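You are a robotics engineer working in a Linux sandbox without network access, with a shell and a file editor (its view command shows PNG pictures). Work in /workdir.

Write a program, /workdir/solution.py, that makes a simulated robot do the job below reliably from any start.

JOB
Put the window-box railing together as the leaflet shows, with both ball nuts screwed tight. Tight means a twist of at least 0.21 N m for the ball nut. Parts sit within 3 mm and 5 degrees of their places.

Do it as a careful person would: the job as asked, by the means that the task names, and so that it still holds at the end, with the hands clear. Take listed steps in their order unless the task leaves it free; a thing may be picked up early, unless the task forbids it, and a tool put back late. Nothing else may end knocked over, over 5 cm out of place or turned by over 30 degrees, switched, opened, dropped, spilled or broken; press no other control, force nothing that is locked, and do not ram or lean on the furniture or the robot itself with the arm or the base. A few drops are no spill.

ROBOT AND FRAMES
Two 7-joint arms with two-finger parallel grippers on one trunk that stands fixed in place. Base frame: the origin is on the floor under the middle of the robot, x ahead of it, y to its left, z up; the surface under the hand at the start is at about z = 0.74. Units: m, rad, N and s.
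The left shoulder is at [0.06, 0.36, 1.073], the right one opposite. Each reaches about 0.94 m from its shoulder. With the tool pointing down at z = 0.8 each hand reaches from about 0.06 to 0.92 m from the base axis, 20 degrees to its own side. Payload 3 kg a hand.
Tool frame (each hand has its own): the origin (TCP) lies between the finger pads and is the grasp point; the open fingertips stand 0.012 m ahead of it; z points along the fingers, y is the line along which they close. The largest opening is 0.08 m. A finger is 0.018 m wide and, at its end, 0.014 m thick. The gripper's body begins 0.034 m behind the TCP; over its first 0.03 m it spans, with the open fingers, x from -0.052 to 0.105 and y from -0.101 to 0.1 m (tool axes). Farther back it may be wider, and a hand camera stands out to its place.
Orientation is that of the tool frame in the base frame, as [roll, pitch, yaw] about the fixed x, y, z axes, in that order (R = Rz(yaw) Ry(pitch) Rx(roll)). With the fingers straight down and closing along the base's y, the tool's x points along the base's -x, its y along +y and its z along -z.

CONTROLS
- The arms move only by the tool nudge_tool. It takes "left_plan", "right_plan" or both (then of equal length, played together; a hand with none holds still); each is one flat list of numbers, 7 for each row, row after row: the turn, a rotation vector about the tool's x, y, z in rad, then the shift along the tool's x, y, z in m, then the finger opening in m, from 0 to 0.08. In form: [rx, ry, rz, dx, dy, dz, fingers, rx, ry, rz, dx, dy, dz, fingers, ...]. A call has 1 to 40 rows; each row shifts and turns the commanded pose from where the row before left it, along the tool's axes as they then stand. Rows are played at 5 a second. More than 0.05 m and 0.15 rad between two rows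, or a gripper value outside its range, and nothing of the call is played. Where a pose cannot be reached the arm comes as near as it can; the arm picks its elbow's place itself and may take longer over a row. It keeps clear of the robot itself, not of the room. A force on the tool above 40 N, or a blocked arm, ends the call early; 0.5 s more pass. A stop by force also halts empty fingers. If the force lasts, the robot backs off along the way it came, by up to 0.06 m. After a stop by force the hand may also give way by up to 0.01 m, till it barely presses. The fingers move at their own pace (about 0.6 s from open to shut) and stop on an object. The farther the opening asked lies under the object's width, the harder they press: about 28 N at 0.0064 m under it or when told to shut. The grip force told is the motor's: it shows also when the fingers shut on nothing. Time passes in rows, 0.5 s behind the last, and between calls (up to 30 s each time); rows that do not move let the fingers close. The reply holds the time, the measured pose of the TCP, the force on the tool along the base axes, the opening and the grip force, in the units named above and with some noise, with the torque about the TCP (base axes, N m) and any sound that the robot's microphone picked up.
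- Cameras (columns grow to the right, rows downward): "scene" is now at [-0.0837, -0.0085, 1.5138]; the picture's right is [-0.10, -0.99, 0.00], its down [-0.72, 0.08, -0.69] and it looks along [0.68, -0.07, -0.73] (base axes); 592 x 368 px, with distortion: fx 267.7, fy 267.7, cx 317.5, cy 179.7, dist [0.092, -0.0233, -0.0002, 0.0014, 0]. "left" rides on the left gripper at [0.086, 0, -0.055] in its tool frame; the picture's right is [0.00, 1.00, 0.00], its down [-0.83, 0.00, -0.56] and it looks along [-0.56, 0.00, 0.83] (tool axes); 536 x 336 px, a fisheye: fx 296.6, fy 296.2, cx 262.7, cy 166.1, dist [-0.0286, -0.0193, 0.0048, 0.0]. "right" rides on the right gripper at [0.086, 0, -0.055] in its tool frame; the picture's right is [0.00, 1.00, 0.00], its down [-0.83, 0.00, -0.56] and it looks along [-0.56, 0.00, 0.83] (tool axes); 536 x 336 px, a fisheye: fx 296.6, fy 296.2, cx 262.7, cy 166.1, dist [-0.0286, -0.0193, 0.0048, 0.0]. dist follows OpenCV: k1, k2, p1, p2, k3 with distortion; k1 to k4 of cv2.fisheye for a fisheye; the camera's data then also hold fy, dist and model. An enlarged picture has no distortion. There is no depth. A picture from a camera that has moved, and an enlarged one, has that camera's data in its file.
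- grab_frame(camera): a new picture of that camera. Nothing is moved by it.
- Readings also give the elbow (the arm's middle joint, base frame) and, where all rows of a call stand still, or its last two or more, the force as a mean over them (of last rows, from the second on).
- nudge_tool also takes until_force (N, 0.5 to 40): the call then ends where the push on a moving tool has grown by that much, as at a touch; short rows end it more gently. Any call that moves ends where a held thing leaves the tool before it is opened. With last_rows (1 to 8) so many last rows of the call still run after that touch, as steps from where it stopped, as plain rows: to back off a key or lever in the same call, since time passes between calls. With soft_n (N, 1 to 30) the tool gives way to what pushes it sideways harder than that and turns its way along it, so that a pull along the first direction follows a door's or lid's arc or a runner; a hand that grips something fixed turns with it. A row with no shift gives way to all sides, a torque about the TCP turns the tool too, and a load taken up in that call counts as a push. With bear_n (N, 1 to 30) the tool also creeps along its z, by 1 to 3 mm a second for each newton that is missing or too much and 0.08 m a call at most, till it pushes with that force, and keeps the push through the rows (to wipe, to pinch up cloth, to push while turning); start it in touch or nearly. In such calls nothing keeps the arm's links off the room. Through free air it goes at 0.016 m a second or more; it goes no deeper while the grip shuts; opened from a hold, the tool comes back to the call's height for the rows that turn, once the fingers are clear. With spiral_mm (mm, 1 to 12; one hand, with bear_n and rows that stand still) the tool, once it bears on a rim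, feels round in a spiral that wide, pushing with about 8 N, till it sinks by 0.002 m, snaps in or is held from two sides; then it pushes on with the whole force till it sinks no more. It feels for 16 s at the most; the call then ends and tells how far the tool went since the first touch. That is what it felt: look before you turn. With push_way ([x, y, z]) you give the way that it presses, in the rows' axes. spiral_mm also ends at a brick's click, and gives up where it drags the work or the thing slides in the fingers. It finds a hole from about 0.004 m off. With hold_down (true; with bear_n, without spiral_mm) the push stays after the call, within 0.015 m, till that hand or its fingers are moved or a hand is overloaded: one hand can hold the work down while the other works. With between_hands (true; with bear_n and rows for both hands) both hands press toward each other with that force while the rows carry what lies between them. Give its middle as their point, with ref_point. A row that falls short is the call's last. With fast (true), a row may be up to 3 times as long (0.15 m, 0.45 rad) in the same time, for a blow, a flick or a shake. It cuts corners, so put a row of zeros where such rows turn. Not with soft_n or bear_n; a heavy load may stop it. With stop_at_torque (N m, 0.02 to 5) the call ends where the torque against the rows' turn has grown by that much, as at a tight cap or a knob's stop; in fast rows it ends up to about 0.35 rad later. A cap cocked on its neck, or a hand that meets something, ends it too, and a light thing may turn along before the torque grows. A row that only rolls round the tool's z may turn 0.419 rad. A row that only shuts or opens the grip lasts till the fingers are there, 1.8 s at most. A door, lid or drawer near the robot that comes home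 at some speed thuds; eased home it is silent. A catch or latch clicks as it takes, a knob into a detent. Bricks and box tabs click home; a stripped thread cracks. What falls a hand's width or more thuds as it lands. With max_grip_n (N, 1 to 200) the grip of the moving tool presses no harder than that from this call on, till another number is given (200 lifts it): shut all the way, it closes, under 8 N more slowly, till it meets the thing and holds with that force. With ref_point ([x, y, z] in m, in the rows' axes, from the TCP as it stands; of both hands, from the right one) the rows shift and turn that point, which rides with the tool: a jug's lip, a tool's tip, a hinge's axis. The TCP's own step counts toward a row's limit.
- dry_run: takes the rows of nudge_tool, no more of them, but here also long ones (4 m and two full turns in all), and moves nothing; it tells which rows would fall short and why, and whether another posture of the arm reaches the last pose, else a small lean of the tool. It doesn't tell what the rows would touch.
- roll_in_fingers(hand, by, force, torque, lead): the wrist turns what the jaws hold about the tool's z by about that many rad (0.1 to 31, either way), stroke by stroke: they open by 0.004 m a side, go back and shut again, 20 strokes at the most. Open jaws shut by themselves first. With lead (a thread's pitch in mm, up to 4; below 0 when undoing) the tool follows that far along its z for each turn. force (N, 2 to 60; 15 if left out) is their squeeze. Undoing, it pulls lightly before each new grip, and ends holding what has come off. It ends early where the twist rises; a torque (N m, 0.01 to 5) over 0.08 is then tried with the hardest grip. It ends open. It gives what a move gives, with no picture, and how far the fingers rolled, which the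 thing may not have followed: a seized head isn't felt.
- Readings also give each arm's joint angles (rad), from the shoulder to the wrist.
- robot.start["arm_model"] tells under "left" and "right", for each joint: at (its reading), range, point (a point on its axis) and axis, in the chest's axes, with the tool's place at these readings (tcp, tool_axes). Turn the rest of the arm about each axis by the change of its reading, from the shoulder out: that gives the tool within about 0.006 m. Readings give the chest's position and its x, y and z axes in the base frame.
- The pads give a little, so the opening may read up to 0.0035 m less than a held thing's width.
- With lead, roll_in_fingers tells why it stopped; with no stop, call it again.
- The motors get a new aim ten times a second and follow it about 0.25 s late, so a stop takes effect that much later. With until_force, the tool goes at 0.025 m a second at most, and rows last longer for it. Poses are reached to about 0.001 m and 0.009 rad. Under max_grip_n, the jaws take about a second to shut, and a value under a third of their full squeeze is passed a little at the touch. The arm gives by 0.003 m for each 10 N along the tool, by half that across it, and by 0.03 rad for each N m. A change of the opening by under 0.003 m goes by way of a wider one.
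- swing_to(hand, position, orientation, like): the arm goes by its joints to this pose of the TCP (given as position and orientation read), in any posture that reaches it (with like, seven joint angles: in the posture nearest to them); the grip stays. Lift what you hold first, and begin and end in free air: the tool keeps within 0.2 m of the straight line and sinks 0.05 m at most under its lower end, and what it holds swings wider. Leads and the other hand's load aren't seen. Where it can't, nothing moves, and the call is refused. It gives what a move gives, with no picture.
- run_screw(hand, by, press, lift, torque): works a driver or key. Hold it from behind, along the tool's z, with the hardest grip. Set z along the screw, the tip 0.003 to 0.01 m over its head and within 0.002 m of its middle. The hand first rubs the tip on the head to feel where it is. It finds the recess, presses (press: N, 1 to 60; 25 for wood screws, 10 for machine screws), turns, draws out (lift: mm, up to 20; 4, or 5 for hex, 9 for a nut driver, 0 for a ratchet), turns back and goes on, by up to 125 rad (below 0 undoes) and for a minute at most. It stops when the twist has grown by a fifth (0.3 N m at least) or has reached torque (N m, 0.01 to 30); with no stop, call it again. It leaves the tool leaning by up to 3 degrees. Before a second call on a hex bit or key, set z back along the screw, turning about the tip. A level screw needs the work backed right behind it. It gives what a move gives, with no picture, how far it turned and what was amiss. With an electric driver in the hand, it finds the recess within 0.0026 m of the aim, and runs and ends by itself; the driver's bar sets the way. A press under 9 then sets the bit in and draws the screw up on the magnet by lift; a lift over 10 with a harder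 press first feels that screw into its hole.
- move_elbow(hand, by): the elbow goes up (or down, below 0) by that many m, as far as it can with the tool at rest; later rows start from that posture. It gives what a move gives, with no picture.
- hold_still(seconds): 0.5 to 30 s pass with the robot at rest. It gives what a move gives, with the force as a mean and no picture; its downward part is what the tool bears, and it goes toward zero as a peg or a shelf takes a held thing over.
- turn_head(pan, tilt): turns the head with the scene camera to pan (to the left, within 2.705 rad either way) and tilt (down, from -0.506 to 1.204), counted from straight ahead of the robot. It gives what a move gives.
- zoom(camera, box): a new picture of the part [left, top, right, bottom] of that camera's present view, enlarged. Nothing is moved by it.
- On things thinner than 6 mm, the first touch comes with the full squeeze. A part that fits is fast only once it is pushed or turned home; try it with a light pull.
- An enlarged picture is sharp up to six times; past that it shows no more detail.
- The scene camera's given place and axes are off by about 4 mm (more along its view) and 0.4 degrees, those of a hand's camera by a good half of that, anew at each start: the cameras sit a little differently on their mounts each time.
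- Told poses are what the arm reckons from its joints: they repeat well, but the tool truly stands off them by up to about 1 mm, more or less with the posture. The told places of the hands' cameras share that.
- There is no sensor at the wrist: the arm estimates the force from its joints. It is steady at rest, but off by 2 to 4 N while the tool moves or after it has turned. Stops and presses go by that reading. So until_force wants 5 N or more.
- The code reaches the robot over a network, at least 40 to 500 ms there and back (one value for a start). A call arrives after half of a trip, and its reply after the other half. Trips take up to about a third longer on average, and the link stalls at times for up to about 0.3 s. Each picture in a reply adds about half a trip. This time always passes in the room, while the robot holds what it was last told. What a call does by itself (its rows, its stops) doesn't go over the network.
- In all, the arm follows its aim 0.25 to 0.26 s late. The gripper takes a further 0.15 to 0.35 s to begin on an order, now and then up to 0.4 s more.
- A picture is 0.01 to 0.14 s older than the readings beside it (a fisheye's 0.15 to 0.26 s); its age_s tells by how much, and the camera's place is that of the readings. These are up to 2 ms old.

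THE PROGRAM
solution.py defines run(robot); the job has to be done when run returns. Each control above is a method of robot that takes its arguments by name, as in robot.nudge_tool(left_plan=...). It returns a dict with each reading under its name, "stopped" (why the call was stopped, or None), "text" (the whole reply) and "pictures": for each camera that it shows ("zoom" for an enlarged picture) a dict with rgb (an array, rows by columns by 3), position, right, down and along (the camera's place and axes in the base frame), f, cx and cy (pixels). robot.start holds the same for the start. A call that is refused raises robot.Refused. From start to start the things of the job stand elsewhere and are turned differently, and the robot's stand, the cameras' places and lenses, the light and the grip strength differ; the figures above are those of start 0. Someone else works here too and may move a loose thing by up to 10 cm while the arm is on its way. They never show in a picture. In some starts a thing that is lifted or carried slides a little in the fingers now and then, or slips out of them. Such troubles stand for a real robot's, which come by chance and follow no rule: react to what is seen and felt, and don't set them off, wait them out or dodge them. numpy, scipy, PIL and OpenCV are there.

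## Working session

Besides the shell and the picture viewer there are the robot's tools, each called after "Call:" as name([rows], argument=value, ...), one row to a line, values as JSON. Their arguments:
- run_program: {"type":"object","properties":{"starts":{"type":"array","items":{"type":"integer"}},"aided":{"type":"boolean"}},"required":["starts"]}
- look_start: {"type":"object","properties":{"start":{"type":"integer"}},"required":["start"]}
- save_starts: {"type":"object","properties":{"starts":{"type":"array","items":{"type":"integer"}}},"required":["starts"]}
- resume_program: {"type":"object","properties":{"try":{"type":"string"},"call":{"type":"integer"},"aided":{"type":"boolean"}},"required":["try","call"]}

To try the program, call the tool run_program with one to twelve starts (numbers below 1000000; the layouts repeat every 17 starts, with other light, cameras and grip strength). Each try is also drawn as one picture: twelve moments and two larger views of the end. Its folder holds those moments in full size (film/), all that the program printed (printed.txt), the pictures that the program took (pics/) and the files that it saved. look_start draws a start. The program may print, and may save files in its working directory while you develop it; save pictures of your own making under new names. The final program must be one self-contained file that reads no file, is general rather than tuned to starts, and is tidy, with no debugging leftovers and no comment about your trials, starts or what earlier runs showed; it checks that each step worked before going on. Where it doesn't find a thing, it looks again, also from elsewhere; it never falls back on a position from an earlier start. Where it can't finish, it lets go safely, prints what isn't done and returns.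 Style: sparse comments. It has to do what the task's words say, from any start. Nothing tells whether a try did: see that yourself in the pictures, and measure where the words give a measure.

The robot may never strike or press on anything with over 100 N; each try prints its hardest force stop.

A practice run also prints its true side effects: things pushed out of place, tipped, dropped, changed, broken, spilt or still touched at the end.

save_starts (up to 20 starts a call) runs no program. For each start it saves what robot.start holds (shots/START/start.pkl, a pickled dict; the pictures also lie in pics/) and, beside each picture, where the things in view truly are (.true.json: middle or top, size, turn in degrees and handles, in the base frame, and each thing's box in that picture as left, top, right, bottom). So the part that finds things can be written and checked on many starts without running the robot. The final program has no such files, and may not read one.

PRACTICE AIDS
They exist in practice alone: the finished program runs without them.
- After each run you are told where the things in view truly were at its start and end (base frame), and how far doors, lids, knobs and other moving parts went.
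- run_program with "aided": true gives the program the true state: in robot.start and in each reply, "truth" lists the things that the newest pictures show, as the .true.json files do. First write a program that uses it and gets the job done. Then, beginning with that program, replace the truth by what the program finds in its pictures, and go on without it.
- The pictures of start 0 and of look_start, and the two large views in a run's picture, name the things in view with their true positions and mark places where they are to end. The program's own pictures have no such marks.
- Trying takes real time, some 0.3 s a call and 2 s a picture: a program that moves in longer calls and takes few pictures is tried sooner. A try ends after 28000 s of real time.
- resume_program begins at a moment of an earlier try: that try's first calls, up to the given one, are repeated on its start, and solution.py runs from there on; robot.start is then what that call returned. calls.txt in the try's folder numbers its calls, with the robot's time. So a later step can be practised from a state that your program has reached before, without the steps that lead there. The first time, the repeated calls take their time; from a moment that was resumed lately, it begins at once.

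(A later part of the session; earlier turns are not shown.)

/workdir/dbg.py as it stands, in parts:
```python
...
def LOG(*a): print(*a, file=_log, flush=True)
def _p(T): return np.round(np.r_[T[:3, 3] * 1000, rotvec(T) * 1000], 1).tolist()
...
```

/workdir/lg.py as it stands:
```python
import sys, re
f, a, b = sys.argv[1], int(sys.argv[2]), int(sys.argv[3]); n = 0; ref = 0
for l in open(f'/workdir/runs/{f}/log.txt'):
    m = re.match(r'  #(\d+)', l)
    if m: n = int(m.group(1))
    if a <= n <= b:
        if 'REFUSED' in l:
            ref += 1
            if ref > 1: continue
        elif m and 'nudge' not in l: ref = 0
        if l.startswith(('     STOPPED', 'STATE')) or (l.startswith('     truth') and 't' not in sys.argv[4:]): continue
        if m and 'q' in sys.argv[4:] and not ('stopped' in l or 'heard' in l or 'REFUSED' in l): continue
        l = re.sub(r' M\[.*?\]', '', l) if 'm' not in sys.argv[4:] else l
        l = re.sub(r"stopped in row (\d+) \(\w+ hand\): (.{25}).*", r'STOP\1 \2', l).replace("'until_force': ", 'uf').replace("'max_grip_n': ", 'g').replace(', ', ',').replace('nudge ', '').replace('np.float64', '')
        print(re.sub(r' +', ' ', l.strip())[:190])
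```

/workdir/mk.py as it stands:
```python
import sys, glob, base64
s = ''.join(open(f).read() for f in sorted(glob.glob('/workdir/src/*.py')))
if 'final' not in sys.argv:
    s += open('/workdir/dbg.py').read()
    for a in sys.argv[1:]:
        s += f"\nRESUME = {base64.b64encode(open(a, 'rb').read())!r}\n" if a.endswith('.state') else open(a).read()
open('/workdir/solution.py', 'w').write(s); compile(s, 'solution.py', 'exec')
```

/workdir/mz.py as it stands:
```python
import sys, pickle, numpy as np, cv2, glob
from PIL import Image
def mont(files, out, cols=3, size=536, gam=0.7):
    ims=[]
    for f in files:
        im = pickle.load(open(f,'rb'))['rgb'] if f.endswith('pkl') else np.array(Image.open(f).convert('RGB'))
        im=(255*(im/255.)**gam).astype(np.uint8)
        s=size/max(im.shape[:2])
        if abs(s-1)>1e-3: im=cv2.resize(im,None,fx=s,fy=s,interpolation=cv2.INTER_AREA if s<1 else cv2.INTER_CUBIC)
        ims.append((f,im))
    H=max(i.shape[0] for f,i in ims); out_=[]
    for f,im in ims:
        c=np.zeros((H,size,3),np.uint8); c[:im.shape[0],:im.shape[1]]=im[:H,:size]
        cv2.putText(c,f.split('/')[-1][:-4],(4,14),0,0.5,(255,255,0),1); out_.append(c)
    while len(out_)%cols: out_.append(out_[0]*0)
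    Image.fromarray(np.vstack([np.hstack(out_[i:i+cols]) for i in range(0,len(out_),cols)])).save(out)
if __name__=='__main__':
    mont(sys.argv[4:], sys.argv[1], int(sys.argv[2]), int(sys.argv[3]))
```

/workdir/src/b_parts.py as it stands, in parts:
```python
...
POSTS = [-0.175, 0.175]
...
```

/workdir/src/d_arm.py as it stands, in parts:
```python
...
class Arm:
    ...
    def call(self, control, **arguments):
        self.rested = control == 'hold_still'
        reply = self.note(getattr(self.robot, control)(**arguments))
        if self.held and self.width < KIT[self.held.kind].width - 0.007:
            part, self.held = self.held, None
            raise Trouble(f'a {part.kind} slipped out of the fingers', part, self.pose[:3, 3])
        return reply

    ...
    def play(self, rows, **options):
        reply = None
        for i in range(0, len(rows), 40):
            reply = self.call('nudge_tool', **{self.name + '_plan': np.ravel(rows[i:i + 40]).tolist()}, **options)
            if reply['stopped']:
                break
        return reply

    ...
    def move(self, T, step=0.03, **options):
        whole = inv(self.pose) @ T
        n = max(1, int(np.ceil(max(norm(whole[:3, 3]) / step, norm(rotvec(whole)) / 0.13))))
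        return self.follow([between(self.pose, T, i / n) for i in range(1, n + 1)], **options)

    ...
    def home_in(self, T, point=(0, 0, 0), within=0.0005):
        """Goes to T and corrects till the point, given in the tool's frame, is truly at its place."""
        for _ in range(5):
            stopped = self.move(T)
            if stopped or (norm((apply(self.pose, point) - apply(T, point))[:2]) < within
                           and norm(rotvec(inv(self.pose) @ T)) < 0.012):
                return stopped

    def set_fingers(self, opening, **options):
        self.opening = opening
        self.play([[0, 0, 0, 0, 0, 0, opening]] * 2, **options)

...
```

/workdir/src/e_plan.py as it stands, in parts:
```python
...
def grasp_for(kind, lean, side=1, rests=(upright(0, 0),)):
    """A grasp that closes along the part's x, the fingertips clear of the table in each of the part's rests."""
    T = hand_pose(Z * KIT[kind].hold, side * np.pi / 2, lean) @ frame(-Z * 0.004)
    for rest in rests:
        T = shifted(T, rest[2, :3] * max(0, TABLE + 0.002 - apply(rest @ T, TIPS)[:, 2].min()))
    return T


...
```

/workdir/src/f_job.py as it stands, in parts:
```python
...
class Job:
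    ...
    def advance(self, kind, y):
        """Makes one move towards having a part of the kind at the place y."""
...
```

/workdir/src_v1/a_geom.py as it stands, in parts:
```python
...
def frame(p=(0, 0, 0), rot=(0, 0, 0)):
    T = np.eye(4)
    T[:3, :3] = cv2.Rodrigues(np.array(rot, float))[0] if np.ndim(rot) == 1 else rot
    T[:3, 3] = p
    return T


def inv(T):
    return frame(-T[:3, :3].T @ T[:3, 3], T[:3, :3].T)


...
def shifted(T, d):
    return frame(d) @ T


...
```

```bash
cd /workdir && python3 lg.py 022_start0 440 505 m | cut -c1-260 | head -90; grep -n "roll_" runs/022_start*/log.txt | sed 's/.*runs\///' | sed "s/{'by.*1.25}//" | cut -c1-400
```

```text
#440 791.6 r 7 p[0.5536,0.0414,0.8079] w0.0497 F[-1.7,-2.5,2.6] M[0.26,-0.3,-0.19] q[0.0,1.9,-0.0,0.6,-0.9]
#441 794.3 r 3 {uf8} p[0.5521,0.0403,0.7562] w0.0497 F[-0.6,1.7,-0.5] M[-0.14,0.0,-0.02] q[0.0,1.8,-0.0,0.5,-0.9]
#442 795.3 r 1 {uf8} p[0.5526,0.0401,0.7574] w0.0497 F[0.5,0.2,-0.3] M[-0.11,0.03,-0.1] q[0.0,1.8,-0.0,0.6,-0.9]
#443 797.3 r 2 {g200} p[0.5529,0.0402,0.7576] w0.0301 F[1.3,0.0,-0.8] M[-0.08,0.0,0.03] q[0.0,1.8,-0.0,0.6,-0.9]
#444 798.4 r 2 p[0.5525,0.0401,0.7727] w0.0297 F[0.8,-0.9,-5.4] M[0.05,0.07,-0.17] q[0.0,1.9,-0.0,0.6,-0.9]
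insert
#445 800.5 r 6 p[0.5528,0.0399,1.0004] w0.0297 F[1.3,-1.2,-4.5] M[-0.04,0.06,-0.09] q[0.1,1.8,-0.0,1.0,-0.9]
#446 802.0 swing r p[0.6358,0.0496,0.9999] w0.0297 F[-1.2,-0.7,-3.7] M[-0.1,-0.12,-0.12] q[0.1,1.5,-0.0,1.1,-0.9]
#447 803.0 r 1 p[0.636,0.0503,0.9972] w0.0297 F[0.1,-0.3,-3.2] M[-0.03,0.04,-0.02] q[0.1,1.5,-0.0,1.1,-0.9]
fit v065_sight measure rail d[0.1,0.4,-2.1,-11.4,-0.0,6.2] s 0.72 like 0.00
fit v065_sight measure rail d[-0.1,0.4,0.1,-25.4,-0.1,4.0] s 0.71 like 0.00
fit v065_sight sight base d[-0.7,0.1,-0.0,-0.0,0.0,0.4] s 0.84
#450 805.9 r 2 p[0.6895,0.0498,0.9777] w0.0297 F[0.4,-0.9,-3.5] M[-0.06,-0.17,-0.13] q[0.0,1.2,-0.0,1.2,-1.0]
#451 808.6 r 10 {uf10} p[0.6903,0.0494,0.9338] w0.0301 F[-0.1,-0.4,0.6] M[0.01,0.15,0.34] q[0.0,1.3,-0.0,1.1,-1.0]
#452 810.1 r 2 {g200} p[0.6903,0.0492,0.9326] w0.0409 F[-0.3,-0.3,0.2] M[0.15,0.07,0.13] q[0.0,1.3,-0.0,1.1,-1.0]
#453 811.3 r 2 p[0.6902,0.0478,0.9871] w0.0409 F[0.5,-0.8,0.7] M[0.22,0.19,0.03] q[0.0,1.2,-0.0,1.2,-1.0]
seated rail 0.0
fit v066_seated seated rail d[0.0,-0.2,-2.3,-0.0,0.0,-3.1] s 0.88 like 0.48
-> rail [0.6907 0.0502 0.9202] yaw -0 tilt 0
advance ball nut -0.175
take ball nut [ 0.5425 -0.4003 0.7586] yaw -0 tilt 0 right cost 0.04 open 0.052 hand yaw -135 z [ 0. -0. -1.] > yaw -180 z [ 0. -0. -1.] at [ 0.691 -0.125 0.945]
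#456 816.4 swing r p[0.5421,-0.4005,0.9996] w0.0409 F[0.3,-1.0,0.4] M[0.22,0.17,0.13] q[-0.1,2.4,-0.0,0.9,-0.9]
fit v067_aim settle ball nut d[-0.2,-0.1,-0.0,-0.0,-0.0,7.9] s 0.84 like 0.94
#459 820.1 r 7 p[0.5434,-0.4006,0.8145] w0.0518 F[-0.1,-1.9,1.1] M[0.3,0.1,0.03] q[-0.0,2.4,0.0,0.4,-0.9]
#460 822.9 r 3 {uf8} p[0.5437,-0.4002,0.764] w0.0518 F[-0.4,1.0,-0.2] M[-0.26,-0.16,0.15] q[-0.0,2.4,0.0,0.3,-0.9]
#461 824.4 r 2 {g200} p[0.5437,-0.4003,0.764] w0.0322 F[-0.3,0.9,-0.4] M[-0.34,-0.2,0.09] q[-0.0,2.4,0.0,0.3,-0.9]
#462 825.5 r 2 p[0.5433,-0.4006,0.7794] w0.0322 F[0.4,0.9,-2.6] M[-0.22,-0.04,-0.01] q[-0.0,2.4,0.0,0.3,-0.9]
insert
#463 828.1 r 5 p[0.5447,-0.4005,0.9998] w0.0322 F[-0.3,1.1,-2.2] M[-0.24,-0.16,-0.03] q[-0.0,2.4,0.0,0.9,-0.9]
#464 831.5 swing r p[0.6908,-0.1258,0.9999] w0.0322 F[1.0,-0.6,-1.3] M[0.0,-0.11,-0.01] q[0.0,1.6,-0.0,1.1,0.4]
#465 832.4 r 1 p[0.6914,-0.1242,0.9937] w0.0322 F[1.1,-0.3,-0.4] M[0.0,-0.04,0.06] q[0.0,1.6,-0.0,1.0,0.4]
fit v068_sight measure ball nut d[-0.0,0.3,-1.4,15.8,-0.2,0.1] s 0.69 like 0.94
fit v068_sight measure ball nut d[0.3,-1.7,1.2,1.3,1.9,-0.0] s 0.55 like 0.96
fit v068_sight sight base d[-0.6,-0.1,-0.0,0.0,-0.0,0.4] s 0.93
#468 835.2 r 1 p[0.6908,-0.1241,0.9755] w0.0322 F[-0.3,-0.5,-0.7] M[0.05,-0.09,-0.04] q[0.0,1.6,0.0,1.0,0.3]
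#469 836.9 r 1 p[0.6907,-0.1249,0.9737] w0.0322 F[-0.6,-0.9,-1.4] M[-0.13,-0.13,-0.03] q[0.0,1.6,-0.0,1.0,0.4]
#470 838.2 r 3 {uf10} p[0.6903,-0.1247,0.9619] w0.0322 F[-1.9,-1.2,0.3] M[0.03,-0.1,0.11] q[0.0,1.7,-0.0,1.0,0.4]
screw
#471 904.1 roll_ r {'by': 31,'force': 20,'torque': 0.35,'lead': 1.25} p[0.6899,-0.1245,0.9599] w0.0493 F[0.9,-3.2,-1.0] M[0.5,-0.06,0.08] q[-0.2,1.7,0.1,1.0,1.9] ['fingers rolled: 17.279','s
#472 971.2 roll_ r {'by': 31,'force': 20,'torque': 0.35,'lead': 1.25} p[0.6871,-0.1259,0.9581] w0.0483 F[-0.2,-2.8,0.0] M[0.33,-0.15,-0.04] q[-0.2,1.7,0.1,0.9,1.9] ['fingers rolled: 15.708',
#473 1037.2 roll_ r {'by': 31,'force': 20,'torque': 0.35,'lead': 1.25} p[0.6864,-0.1264,0.9575] w0.0479 F[1.3,0.7,-0.6] M[-0.01,0.14,-0.02] q[0.1,1.7,-0.1,0.9,0.1] ['fingers rolled: 10.123',
#474 1038.4 r 2 p[0.6859,-0.1267,1.0126] w0.0479 F[0.7,1.1,-0.1] M[-0.09,0.04,0.07] q[0.1,1.7,-0.1,1.1,0.1]
seated ball nut -0.175
fit v069_seated seated ball nut d[-0.2,0.4,-1.0,-0.0,-0.0,2.5] s 0.33 like 0.77
#477 1041.8 swing r p[0.5729,-0.155,1.1563] w0.0479 F[0.6,0.2,-0.3] M[0.15,0.01,0.1] q[0.1,2.0,-0.0,1.2,0.1]
fit v070_seated seated ball nut d[-0.7,-0.3,-0.6,0.0,0.0,-6.1] s 0.34 like 0.76
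#480 1045.3 swing r p[0.5725,-0.0945,1.1564] w0.0479 F[0.5,0.0,-1.2] M[0.25,-0.11,0.03] q[0.2,1.9,-0.1,1.2,0.8]
fit v071_seated seated ball nut d[-0.0,-0.4,-0.6,0.0,-0.0,2.8] s 0.33 like 0.70
-> None
look_round
#483 1048.6 swing r p[0.6454,-0.1247,1.0698] w0.0479 F[0.4,0.0,0.2] M[0.1,0.03,0.14] q[-0.0,1.4,0.1,1.6,0.3]
inspect ball nut [ 0.8112 -0.132 0.7586] yaw 46 tilt 0
fit v073_inspect settle ball nut d[-0.3,-0.5,-0.0,0.0,0.0,8.6] s 0.40 like 0.53
fit v073_inspect settle ball nut d[0.8,-0.5,0.0,-0.0,0.0,15.9] s 0.42 like 0.55
-> 0.42 ball nut [ 0.8045 -0.1204 0.7561] yaw 128 tilt 77 [0.77 0.59 0.22]
#487 1052.9 swing r p[0.6457,-0.025,1.0701] w0.0479 F[-0.9,-0.6,-1.4] M[0.16,-0.13,0.14] q[0.0,1.1,0.1,1.6,0.5]
#490 1057.9 swing r p[0.645,-0.224,1.07] w0.0479 F[-0.4,-0.5,0.4] M[0.17,-0.13,0.09] q[-0.0,1.6,0.1,1.5,0.2]
#493 1062.1 swing r p[0.5953,-0.0991,1.0703] w0.0479 F[0.8,0.7,1.1] M[-0.01,-0.02,0.06] q[0.0,1.6,0.1,1.5,0.4]
#496 1066.2 swing r p[0.5453,-0.1698,1.0711] w0.0479 F[0.8,0.8,0.4] M[0.13,0.11,0.2] q[0.0,1.9,0.1,1.4,0.3]
#499 1071.7 swing r p[0.733,-0.1503,1.0703] w0.0479 F[0.9,0.4,-0.5] M[0.03,0.07,-0.09] q[-0.0,1.1,0.1,1.5,0.3]
#502 1075.3 swing r p[0.7423,-0.0804,1.0699] w0.0479 F[-0.7,-0.9,-0.7] M[0.25,-0.17,0.04] q[-0.0,1.1,-0.0,1.4,0.4]
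#505 1078.7 swing r p[0.712,0.0202,1.0698] w0.0479 F[0.5,0.9,-1.0] M[-0.05,-0.17,0.0] q[0.0,1.0,-0.0,1.4,0.5]
022_start0/log.txt:624:  #471 904.1 roll_ r   p[0.6899, -0.1245, 0.9599] w0.0493 F[0.9, -3.2, -1.0] M[0.5, -0.06, 0.08] q[-0.2, 1.7, 0.1, 1.0, 1.9] ['fingers rolled: 17.279', 'strokes: 7']
022_start0/log.txt:625:  #472 971.2 roll_ r   p[0.6871, -0.1259, 0.9581] w0.0483 F[-0.2, -2.8, 0.0] M[0.33, -0.15, -0.04] q[-0.2, 1.7, 0.1, 0.9, 1.9] ['fingers rolled: 15.708', 'strokes: 6']
022_start0/log.txt:626:  #473 1037.2 roll_ r   p[0.6864, -0.1264, 0.9575] w0.0479 F[1.3, 0.7, -0.6] M[-0.01, 0.14, -0.02] q[0.1, 1.7, -0.1, 0.9, 0.1] ['fingers rolled: 10.123', 'strokes: 6', 'stopped: the twist at the wrist rose to the torque asked for']
022_start0/log.txt:691:  #563 1237.2 roll_ l   p[0.6898, 0.2233, 0.9593] w0.0508 F[-2.0, 1.4, -1.9] M[0.13, -0.66, 0.26] q[0.7, 1.8, -0.4, 1.0, -3.6] ['fingers rolled: 19.722', 'strokes: 7']
022_start0/log.txt:692:  #564 1303.1 roll_ l   p[0.6895, 0.2236, 0.9571] w0.0504 F[-0.8, 3.0, 0.6] M[-0.13, -0.45, 0.46] q[0.7, 1.8, -0.4, 1.0, -3.6] ['fingers rolled: 15.708', 'strokes: 6']
022_start0/log.txt:693:  #565 1343.8 roll_ l   p[0.6898, 0.2236, 0.9573] w0.05 F[-1.3, 3.5, 0.0] M[-0.25, -0.33, 0.2] q[0.4, 1.8, -0.2, 0.9, -1.7] ['fingers rolled: 3.648', 'strokes: 4', 'stopped: the twist at the wrist rose to the torque asked for']
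022_start16/log.txt:592:  #445 768.9 roll_ r   p[0.5904, -0.0754, 0.9589] w0.0506 F[-0.7, -0.6, -2.4] M[0.17, 0.03, 0.37] q[-0.0, 2.0, 0.0, 0.9, 1.7] ['fingers rolled: 16.93', 'strokes: 6']
022_start16/log.txt:593:  #446 835.7 roll_ r   p[0.5892, -0.0747, 0.9553] w0.0493 F[-1.7, 0.5, -1.0] M[0.02, -0.11, 0.16] q[0.0, 2.0, 0.0, 0.9, 1.7] ['fingers rolled: 15.708', 'strokes: 6']
022_start16/log.txt:594:  #447 895.8 roll_ r   p[0.5866, -0.0759, 0.9557] w0.0486 F[-1.8, 0.0, -1.4] M[0.03, -0.09, 0.39] q[0.0, 2.0, 0.0, 0.8, 1.7] ['fingers rolled: 12.566', 'strokes: 5']
022_start16/log.txt:595:  #448 958.5 roll_ r   p[0.5829, -0.0797, 0.9641] w0.0483 F[-1.1, -0.3, -0.4] M[-0.02, -0.13, 0.34] q[0.0, 2.0, -0.0, 0.9, 1.7] ['fingers rolled: 12.566', 'strokes: 5']
022_start16/log.txt:596:  #449 1021.8 roll_ r   p[0.5836, -0.0803, 0.9667] w0.048 F[-1.0, 0.4, -1.3] M[-0.2, -0.09, 0.04] q[0.0, 2.0, -0.0, 0.9, 1.7] ['fingers rolled: 12.566', 'strokes: 5']
022_start16/log.txt:597:  #450 1064.4 roll_ r   p[0.5825, -0.0784, 0.9791] w0.0 F[0.3, -0.2, 0.2] M[-0.03, 0.14, -0.08] q[0.3, 2.0, -0.1, 0.9, -0.9] ['fingers rolled: 4.538', 'strokes: 3', 'stopped: the grip shut on nothing']
022_start5/log.txt:859:  #632 1053.5 roll_ r   p[0.6901, -0.1747, 0.958] w0.0496 F[-0.9, 0.8, 0.8] M[-0.25, -0.11, 0.23] q[-0.2, 1.7, 0.1, 1.0, 1.8] ['fingers rolled: 17.279', 'strokes: 7']
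022_start5/log.txt:860:  #633 1118.0 roll_ r   p[0.6898, -0.1749, 0.9543] w0.0484 F[-1.5, 2.6, 3.6] M[-0.44, -0.23, 0.26] q[-0.2, 1.8, 0.1, 0.9, 1.8] ['fingers rolled: 15.708', 'strokes: 6']
022_start5/log.txt:861:  #634 1168.4 roll_ r   p[0.6891, -0.175, 0.9532] w0.0492 F[2.3, -1.0, -2.3] M[0.11, 0.2, -0.18] q[0.2, 1.8, -0.1, 0.9, -0.4] ['fingers rolled: 6.999', 'strokes: 5', 'stopped: the twist at the wrist rose to the torque asked for']
022_start5/log.txt:912:  #669 1292.1 roll_ l   p[0.6899, 0.1747, 0.9579] w0.0496 F[2.7, 4.8, -0.5] M[-0.19, -0.09, 0.18] q[0.7, 1.7, -0.4, 1.0, -3.5] ['fingers rolled: 19.722', 'strokes: 7']
022_start5/log.txt:913:  #670 1357.7 roll_ l   p[0.6898, 0.1749, 0.9567] w0.0484 F[1.3, 5.0, 1.5] M[-0.03, -0.17, 0.01] q[0.7, 1.7, -0.4, 1.0, -3.5] ['fingers rolled: 15.708', 'strokes: 6']
022_start5/log.txt:914:  #671 1393.9 roll_ l   p[0.6901, 0.1749, 0.9564] w0.0488 F[0.7, 5.9, -1.0] M[-0.15, -0.13, 0.14] q[0.5, 1.7, -0.3, 1.0, -2.2] ['fingers rolled: 2.356', 'strokes: 4', 'stopped: the twist at the wrist rose to the torque asked for']
022_start9/log.txt:923:  #625 1046.5 roll_ r   p[0.6404, -0.1744, 0.9579] w0.0483 F[0.6, 1.4, 3.5] M[0.32, 0.33, -0.03] q[-0.1, 2.0, 0.1, 0.9, 1.8] ['fingers rolled: 17.279', 'strokes: 7']
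022_start9/log.txt:924:  #626 1111.2 roll_ r   p[0.6397, -0.1745, 0.9547] w0.0483 F[3.3, 2.6, 1.8] M[0.44, 0.7, 0.03] q[-0.1, 2.0, 0.0, 0.8, 1.8] ['fingers rolled: 15.708', 'strokes: 6']
022_start9/log.txt:925:  #627 1176.6 roll_ r   p[0.6373, -0.1761, 0.9576] w0.0483 F[-0.1, 2.5, -3.4] M[-0.47, -0.29, -0.21] q[0.3, 2.0, -0.1, 0.9, -1.1] ['fingers rolled: 9.146', 'strokes: 7', 'stopped: the twist at the wrist rose to the torque asked for']
022_start9/log.txt:1076:  #778 1456.7 roll_ l   p[0.6408, 0.1735, 0.9585] w0.0495 F[2.7, -3.0, 1.9] M[0.13, 0.22, 0.0] q[0.8, 1.9, -0.4, 0.9, -3.6] ['fingers rolled: 19.897', 'strokes: 7']
022_start9/log.txt:1077:  #779 1521.7 roll_ l   p[0.6399, 0.1741, 0.9551] w0.0485 F[1.7, -3.2, 3.1] M[0.24, 0.18, 0.0] q[0.8, 1.9, -0.4, 0.9, -3.6] ['fingers rolled: 15.708', 'strokes: 6']
022_start9/log.txt:1078:  #780 1548.2 roll_ l   p[0.6395, 0.1734, 0.9552] w0.0488 F[3.1, -2.9, 2.7] M[0.1, 0.33, 0.06] q[0.6, 2.0, -0.3, 0.9, -2.3] ['fingers rolled: 2.723', 'strokes: 3', 'stopped: the twist at the wrist rose to the torque asked for']
```

```bash
cd /workdir && python3 lg.py 022_start16 425 470 m | cut -c1-230 | head -60; ls runs/022_start16 | head -150 | tr '\n' ' '; cat runs/022_start16/printed.txt | head -20
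```

```text
#425 677.4 r 10 {uf10} p[0.5888,0.0996,0.9341] w0.0301 F[0.6,2.8,-0.5] M[0.24,-0.05,0.12] q[0.0,1.6,-0.0,1.0,-0.9]
#426 679.0 r 2 {g200} p[0.5888,0.0996,0.9342] w0.041 F[0.0,0.2,-1.2] M[0.1,-0.16,0.11] q[0.0,1.6,-0.0,1.0,-0.9]
#427 679.9 r 2 p[0.5887,0.0985,0.9866] w0.041 F[-0.1,0.2,-0.9] M[-0.05,-0.32,-0.1] q[0.0,1.5,-0.0,1.1,-0.9]
seated rail 0.0
fit v066_seated seated rail d[-1.4,1.1,-2.6,-0.0,-0.0,-2.6] s 0.88 like 0.74
-> rail [0.5891 0.1013 0.9199] yaw -0 tilt 0
advance ball nut -0.175
take ball nut [ 0.5232 -0.332 0.7586] yaw -4 tilt 0 right cost 0.05 open 0.052 hand yaw -139 z [ 0. -0. -1.] > yaw -180 z [ 0. 0. -1.] at [ 0.591 -0.075 0.945]
#430 684.0 swing r p[0.5231,-0.332,1.0002] w0.041 F[-0.4,0.3,-0.1] M[0.12,-0.19,0.18] q[-0.0,2.4,0.0,0.8,-0.7]
fit v067_aim settle ball nut d[-0.1,-0.5,-0.0,0.0,-0.0,-1.8] s 0.88 like 0.95
#433 687.1 r 7 p[0.523,-0.3328,0.814] w0.0518 F[0.2,0.0,-0.9] M[0.14,-0.15,0.21] q[-0.0,2.5,0.0,0.4,-0.7]
#434 689.7 r 3 {uf8} p[0.5229,-0.3329,0.7637] w0.0518 F[0.1,0.2,1.4] M[-0.01,-0.01,0.14] q[0.0,2.5,0.0,0.2,-0.7]
#435 691.3 r 2 {g200} p[0.5228,-0.3327,0.7638] w0.0323 F[-0.8,0.7,1.1] M[0.06,-0.02,0.16] q[-0.0,2.5,0.0,0.2,-0.7]
#436 692.2 r 2 p[0.5225,-0.3329,0.7789] w0.0323 F[-0.4,0.3,-1.1] M[-0.34,-0.09,-0.04] q[-0.0,2.5,-0.0,0.3,-0.7]
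insert
#437 693.9 r 5 p[0.5227,-0.333,0.9989] w0.0323 F[-0.9,-0.2,-1.6] M[-0.18,0.08,-0.08] q[-0.0,2.4,-0.0,0.9,-0.7]
#438 696.1 swing r p[0.591,-0.0745,1.0003] w0.0323 F[-0.7,0.6,-1.1] M[0.03,-0.18,0.15] q[0.0,2.0,-0.0,1.0,0.5]
#439 696.9 r 1 p[0.5896,-0.0745,0.993] w0.0323 F[-0.8,0.8,-1.3] M[-0.04,0.01,0.17] q[0.0,2.0,-0.0,0.9,0.5]
fit v068_sight measure ball nut d[0.4,0.1,-0.9,24.1,-0.3,0.0] s 0.55 like 0.94
fit v068_sight measure ball nut d[0.5,-0.4,2.1,14.2,0.6,0.1] s 0.53 like 0.97
fit v068_sight sight base d[-0.7,-0.4,-0.0,0.0,-0.0,0.1] s 0.70
#442 698.9 r 1 p[0.5897,-0.0755,0.9741] w0.0323 F[-1.3,0.0,-0.8] M[0.05,-0.24,0.14] q[0.1,2.0,0.0,0.9,0.5]
#443 699.6 r 1 p[0.5898,-0.0745,0.9731] w0.0323 F[-0.5,0.4,-0.9] M[-0.1,-0.19,0.08] q[0.0,2.0,-0.0,0.9,0.5]
#444 700.8 r 3 {uf10} p[0.5896,-0.0748,0.9616] w0.0326 F[-0.5,-0.1,-0.4] M[0.18,0.06,-0.06] q[0.0,2.0,-0.0,0.9,0.5]
screw
#445 768.9 roll_ r {'by': 31,'force': 20,'torque': 0.35,'lead': 1.25} p[0.5904,-0.0754,0.9589] w0.0506 F[-0.7,-0.6,-2.4] M[0.17,0.03,0.37] q[-0.0,2.0,0.0,0.9,1.7] ['fingers rolled: 16.93','s
#446 835.7 roll_ r {'by': 31,'force': 20,'torque': 0.35,'lead': 1.25} p[0.5892,-0.0747,0.9553] w0.0493 F[-1.7,0.5,-1.0] M[0.02,-0.11,0.16] q[0.0,2.0,0.0,0.9,1.7] ['fingers rolled: 15.708','s
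#447 895.8 roll_ r {'by': 31,'force': 20,'torque': 0.35,'lead': 1.25} p[0.5866,-0.0759,0.9557] w0.0486 F[-1.8,0.0,-1.4] M[0.03,-0.09,0.39] q[0.0,2.0,0.0,0.8,1.7] ['fingers rolled: 12.566','s
#448 958.5 roll_ r {'by': 31,'force': 20,'torque': 0.35,'lead': 1.25} p[0.5829,-0.0797,0.9641] w0.0483 F[-1.1,-0.3,-0.4] M[-0.02,-0.13,0.34] q[0.0,2.0,-0.0,0.9,1.7] ['fingers rolled: 12.566'
#449 1021.8 roll_ r {'by': 31,'force': 20,'torque': 0.35,'lead': 1.25} p[0.5836,-0.0803,0.9667] w0.048 F[-1.0,0.4,-1.3] M[-0.2,-0.09,0.04] q[0.0,2.0,-0.0,0.9,1.7] ['fingers rolled: 12.566','
#450 1064.4 roll_ r {'by': 31,'force': 20,'torque': 0.35,'lead': 1.25} p[0.5825,-0.0784,0.9791] w0.0 F[0.3,-0.2,0.2] M[-0.03,0.14,-0.08] q[0.3,2.0,-0.1,0.9,-0.9] ['fingers rolled: 4.538','st
#451 1065.3 r 2 p[0.5821,-0.0783,1.0339] w0.0 F[1.0,-1.2,0.7] M[0.03,0.14,-0.3] q[0.3,2.0,-0.1,1.0,-1.0]
TROUBLE a ball nut does not get tight
recover
#452 1066.9 r 2 {g200} p[0.5821,-0.0782,1.034] w0.0496 F[1.3,-1.4,1.2] M[0.03,0.15,-0.21] q[0.3,2.0,-0.1,1.0,-1.0]
look_round
#453 1069.5 swing r p[0.544,-0.0754,1.0701] w0.0496 F[-0.3,0.5,0.4] M[-0.21,0.06,-0.1] q[0.0,1.8,0.1,1.4,0.5]
inspect ball nut [ 0.7033 -0.0876 0.7561] yaw -12 tilt 77
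fit v070_inspect settle ball nut d[0.3,0.1,-0.0,0.0,-0.0,-24.8] s 0.45 like 0.64
fit v070_inspect settle ball nut d[-0.2,0.4,0.0,0.0,0.0,27.3] s 0.45 like 0.47
-> 0.45 ball nut [ 0.6986 -0.0947 0.7561] yaw 113 tilt 77 [0.9 0.39 0.22]
#457 1073.7 swing r p[0.5447,0.024,1.0702] w0.0496 F[0.6,0.1,-0.1] M[-0.07,0.1,-0.04] q[0.0,1.5,0.2,1.5,0.6]
#460 1078.1 swing r p[0.545,-0.1751,1.0699] w0.0496 F[0.2,1.0,0.8] M[-0.31,0.19,-0.03] q[-0.1,1.9,0.1,1.4,0.3]
#463 1082.4 swing r p[0.495,-0.0512,1.07] w0.0496 F[-0.6,0.5,-0.3] M[-0.17,-0.01,0.16] q[0.0,1.9,0.2,1.4,0.5]
#466 1086.6 swing r p[0.4455,-0.1199,1.0699] w0.0496 F[0.3,0.1,0.6] M[-0.12,0.1,-0.08] q[0.0,2.2,0.1,1.4,0.4]
#469 1091.3 swing r p[0.6753,-0.0991,1.07] w0.0496 F[-0.9,0.4,0.0] M[-0.29,0.09,0.03] q[-0.0,1.2,0.1,1.7,0.4]
calls.txt film film.png log.txt pics printed.txt s0064.state s0086.state s0115.state s0131.state s0147.state s0163.state s0179.state s0197.state s0219.state s0230.state s0252.state s0272.state s0291.state s0314.state s0336.state s0362.state s0385.state s0408.state s0429.state s0517.state s0593.state s0669.state s0740.state s0806.state s0877.state s0947.state s1015.state s1082.state s1151.state s1219.state s1286.state s1297.state s1365.state s1433.state s1499.state s1569.state s1640.state s1707.state solution.py v001_survey_view.jpg v001_survey_view.pkl v002_survey_view.jpg v002_survey_view.pkl v003_survey_view.jpg v003_survey_view.pkl v004_survey_view.jpg v004_survey_view.pkl v005_survey_view.jpg v005_survey_view.pkl v006_get_bearings.jpg v006_get_bearings.pkl v007_get_bearings.jpg v007_get_bearings.pkl v008_get_bearings.jpg v008_get_bearings.pkl v009_get_bearings.jpg v009_get_bearings.pkl v010_get_bearings.jpg v010_get_bearings.pkl v011_survey_view.jpg v011_survey_view.pkl v012_survey_view.jpg v012_survey_view.pkl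 v013_survey_view.jpg v013_survey_view.pkl v014_survey_view.jpg v014_survey_view.pkl v015_get_bearings.jpg v015_get_bearings.pkl v016_get_bearings.jpg v016_get_bearings.pkl v017_get_bearings.jpg v017_get_bearings.pkl v018_get_bearings.jpg v018_get_bearings.pkl v019_get_bearings.jpg v019_get_bearings.pkl v020_aim.jpg v020_aim.pkl v021_sight.jpg v021_sight.pkl v022_seated.jpg v022_seated.pkl v023_aim.jpg v023_aim.pkl v024_sight.jpg v024_sight.pkl v025_seated.jpg v025_seated.pkl v026_aim.jpg v026_aim.pkl v027_aim.jpg v027_aim.pkl v028_aim.jpg v028_aim.pkl v029_aim.jpg v029_aim.pkl v030_survey_view.jpg v030_survey_view.pkl v031_survey_view.jpg v031_survey_view.pkl v032_aim.jpg v032_aim.pkl v033_sight.jpg v033_sight.pkl v034_seated.jpg v034_seated.pkl v035_aim.jpg v035_aim.pkl v036_sight.jpg v036_sight.pkl v037_seated.jpg v037_seated.pkl v038_aim.jpg v038_aim.pkl v039_survey_view.jpg v039_survey_view.pkl v040_aim.jpg v040_aim.pkl v041_sight.jpg v041_sight.pkl v042_seated.jpg v042_seated.pkl v043_aim.jpg v043_aim.pkl v044_sight.jpg v044_sight.pkl v045_seated.jpg v045_seated.pkl v046_aim.jpg v046_aim.pkl v047_sight.jpg v047_sight.pkl v048_seated.jpg v048_seated.pkl v049_aim.jpg v049_aim.pkl v050_sight.jpg v050_sight.pkl v051_seated.jpg v051_seated.pkl v052_aim.jpg v052_aim.pkl v053_sight.jpg Stopped: a ball nut is not to be found
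Not done: 2 x ball nut not fitted; 5 x finial not fitted
#172:a picket slipped out of the fingers; #226:a picket slipped out of the fingers; #451:a ball nut does not get tight; #526:a ball nut slipped out of the fingers; #603:a ball nut slipped out of the fingers; #673:a ball nut is not where it was; #740:a ball nut is not to be found; #806:a ball nut is not to be found; #881:a ball nut is not where it was; #951:a ball nut is not where it was; #1015:a ball nut is not to be found; #1085:a ball nut is not where it was; #1155:a ball nut is not where it was; #1219:a ball nut is not to be found; #1289:a ball nut is not where it was; #1300:a ball nut is not where it was; #1369:a ball nut is not where it was; #1433:a ball nut is not to be found; #1499:a ball nut is not to be found; #1573:a ball nut is not where it was; #1640:a ball nut is not to be found; #1707:a ball nut is not to be found; calls 1708 pictures 494 sim 2804.4 real 3749 cpu 444
```

```bash
cd /workdir && python3 mz.py /tmp/a.png 3 520 runs/022_start16/v068*.jpg runs/022_start16/v069*.jpg runs/022_start16/v070*.jpg runs/022_start0/v068*.jpg runs/022_start0/v069*.jpg runs/022_start0/v070*.jpg; python3 lg.py 022_start16 470 610 q | grep -v "^fit.*inspect" | cut -c1-200 | head -60
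```

```text
missing {'ball nut': 1}
advance ball nut -0.175
take ball nut [ 0.4312 -0.294 0.7586] yaw 1 tilt 0 right cost 0.15 open 0.052 hand yaw -134 z [ 0. -0. -1.] > yaw -180 z [ 0. 0. -1.] at [ 0.591 -0.075 0.945]
fit v091_aim settle ball nut d[-0.5,0.2,-0.0,0.0,-0.0,12.8] s 0.80 like 0.95
insert
#526 1171.0 r 5 p[0.4289,-0.2946,0.846] w0.0 F[-1.6,0.3,2.3] q[0.0,2.8,0.0,0.3,-0.7] ['STOP3 the held thing left the t
TROUBLE a ball nut slipped out of the fingers
recover
look_round
inspect ball nut [ 0.4239 -0.287 0.7561] yaw 80 tilt 77
-> 0.85 ball nut [ 0.4257 -0.288 0.7586] yaw 14 tilt 0 [ 0. -0. 1.]
inspect ball nut [ 0.5403 -0.0558 0.7586] yaw 23 tilt 0
-> 0.58 ball nut [ 0.5423 -0.0537 0.7561] yaw -95 tilt 77 [-0.97 0.09 0.22]
missing {'ball nut': 1}
ball nut [ 0.4257 -0.288 0.7586] yaw 14 tilt 0
advance ball nut -0.175
take ball nut [ 0.4257 -0.288 0.7586] yaw 14 tilt 0 right cost 0.15 open 0.052 hand yaw -121 z [-0. 0. -1.] > yaw -180 z [ 0. 0. -1.] at [ 0.591 -0.075 0.945]
fit v115_aim settle ball nut d[0.2,-0.1,-0.0,-0.0,-0.0,12.7] s 0.76 like 0.96
insert
#603 1269.8 swing r p[0.5469,-0.1584,1.0165] w0.0 F[-0.4,1.9,-0.3] q[0.0,2.2,0.0,0.9,0.0] ['heard: thud,thud,thud','stopped (right hand): the held thing left the tool; the commanded pose is 
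TROUBLE a ball nut slipped out of the fingers
recover
#604 1271.2 r 2 {g200} p[0.5459,-0.1609,1.017] w0.0499 F[-0.9,1.0,0.4] q[0.0,2.2,0.0,0.9,0.0] ['heard: thud,thud']
look_round
```

View /tmp/a.png

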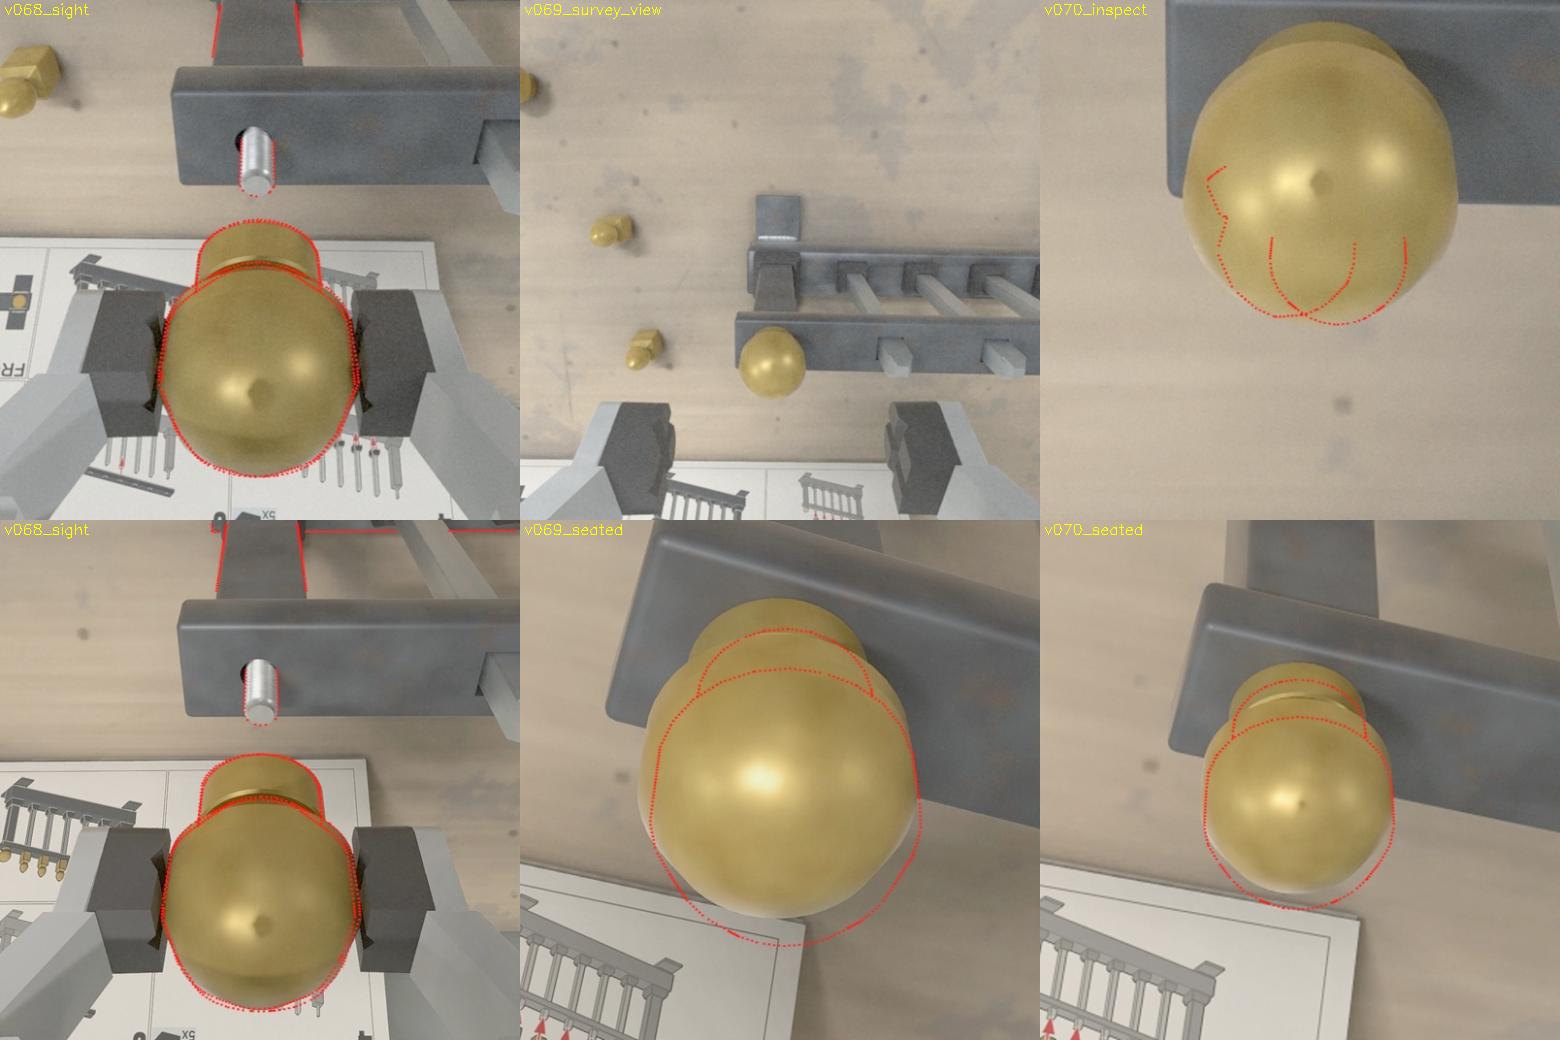

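```bash
cd /workdir && cat exp6.py; grep -h "grip_force\|grip" runs/022_start16/calls.txt | head -3; head -5 runs/022_start16/calls.txt; cat > exp7.py <<'EOF'

def _tw(arm, s=1.0):
    r = arm.call('hold_still', seconds=s)
    return np.array(r[arm.name + '_wrist_torque']), np.array(r[arm.name + '_wrist_force']), r[arm.name + '_grip_force'], r[arm.name + '_width']
def _screw(self, arm, entry):
    part, arm.held = arm.held, None
    rolled = 0
    while rolled < 32:
        r = arm.call('roll_in_fingers', hand=arm.name, by=min(31, 33 - rolled), force=20, lead=1.25)
        LOG(r['text'].split('\n')[-3:], [k for k in r])
        rolled += float([l for l in r['text'].split('\n') if 'rolled' in l][0].split(':')[1])
        if r['stopped']: break
    arm.opening = 0.044
    T = shifted(entry, -Z * 0.0155) @ grasp_for('ball nut', 0)
    arm.home_in(T)
    for k in range(14):
        arm.set_fingers(0, max_grip_n=200)
        a = _tw(arm)
        r = arm.play([[0, 0, 0.15, 0, 0, 0, 0]] * 5)
        b = _tw(arm)
        arm.set_fingers(0.044)
        c = _tw(arm)
        LOG('STROKE', k, 'shut', a, '\n    turned', b, '\n    open', c, '\n   twist', (b[0] - c[0]).round(2), (b[1] - c[1]).round(1), _p(inv(T) @ arm.pose))
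        arm.home_in(T)
    arm.move(arm.pose @ frame(-Z * 0.055))
Job.screw = _screw
def _assemble(self):
    self.advance('ball nut', POSTS[0])
Job.assemble = _assemble
Job.finish = lambda self: None
EOF
python3 mk.py runs/022_start16/s0429.state exp7.py
```

```text
def _asm(self):
    self.complete('post collar', 0.175)
Job.assemble = _asm
1 3.0 s swing_to
2 5.4 s swing_to
3 6.5 s turn_head
4 7.5 s hold_still
5 7.6 s zoom
```

Call:
resume_program(try="022_start16", call=429, aided=true)

```text
start 16: the program ran to its end; ended at 1009 s after 143 calls; force stops 0; side effects: none; picture: runs/023_start16/film.png
truly, at the start (base frame, m): picket middle [0.464, 0.446, 0.848], turned -85.0 degrees; small collar middle [0.656, -0.323, 0.748], turned 152.0 degrees; finial middle [0.646, -0.381, 0.768], turned 8.0 degrees; picket middle [0.516, 0.451, 0.848], turned -85.0 degrees; small collar middle [0.48, 0.079, 0.748], turned 21.0 degrees; finial middle [0.385, -0.396, 0.768], turned 160.0 degrees; picket middle [0.568, 0.455, 0.848], turned -85.0 degrees; small collar middle [0.422, -0.156, 0.748], turned -35.0 degrees; finial middle [0.665, -0.206, 0.768], turned 95.0 degrees; picket middle [0.62, 0.46, 0.848], turned -85.0 degrees; small collar middle [0.474, -0.144, 0.748], turned -72.0 degrees; finial middle [0.728, 0.021, 0.768], turned -94.0 degrees; picket middle [0.671, 0.464, 0.848], turned -85.0 degrees; small collar middle [0.752, -0.083, 0.748], turned -141.0 degrees; finial middle [0.633, -0.159, 0.768], turned -150.0 degrees; top rail middle [0.424, 0.167, 0.747], turned -93.0 degrees
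truly, at the end (base frame, m): picket middle [0.591, -0.013, 0.851], turned -90.0 degrees; small collar middle [0.59, 0.099, 0.794], turned -90.0 degrees; finial middle [0.646, -0.381, 0.768], turned 8.0 degrees; picket middle [0.591, 0.154, 0.851], turned 0.0 degrees; small collar middle [0.591, -0.012, 0.794], turned 0.0 degrees; finial middle [0.385, -0.396, 0.768], turned 160.0 degrees; picket middle [0.591, 0.043, 0.851], turned -90.0 degrees; small collar middle [0.591, 0.155, 0.794], turned 90.0 degrees; finial middle [0.665, -0.206, 0.768], turned 95.0 degrees; picket middle [0.591, 0.21, 0.851], turned 0.0 degrees; small collar middle [0.591, 0.211, 0.794], turned 180.0 degrees; finial middle [0.52, 0.196, 0.768], turned 90.0 degrees; picket middle [0.591, 0.099, 0.851], turned -90.0 degrees; small collar middle [0.59, 0.044, 0.794], turned -90.0 degrees; finial middle [0.546, -0.224, 0.768], turned 180.0 degrees; top rail middle [0.59, 0.099, 0.923], turned -90.0 degrees
Not done: 1 x ball nut not fitted; 5 x finial not fitted
calls 572 pictures 69 sim 1008.0 real 585 cpu 3
```

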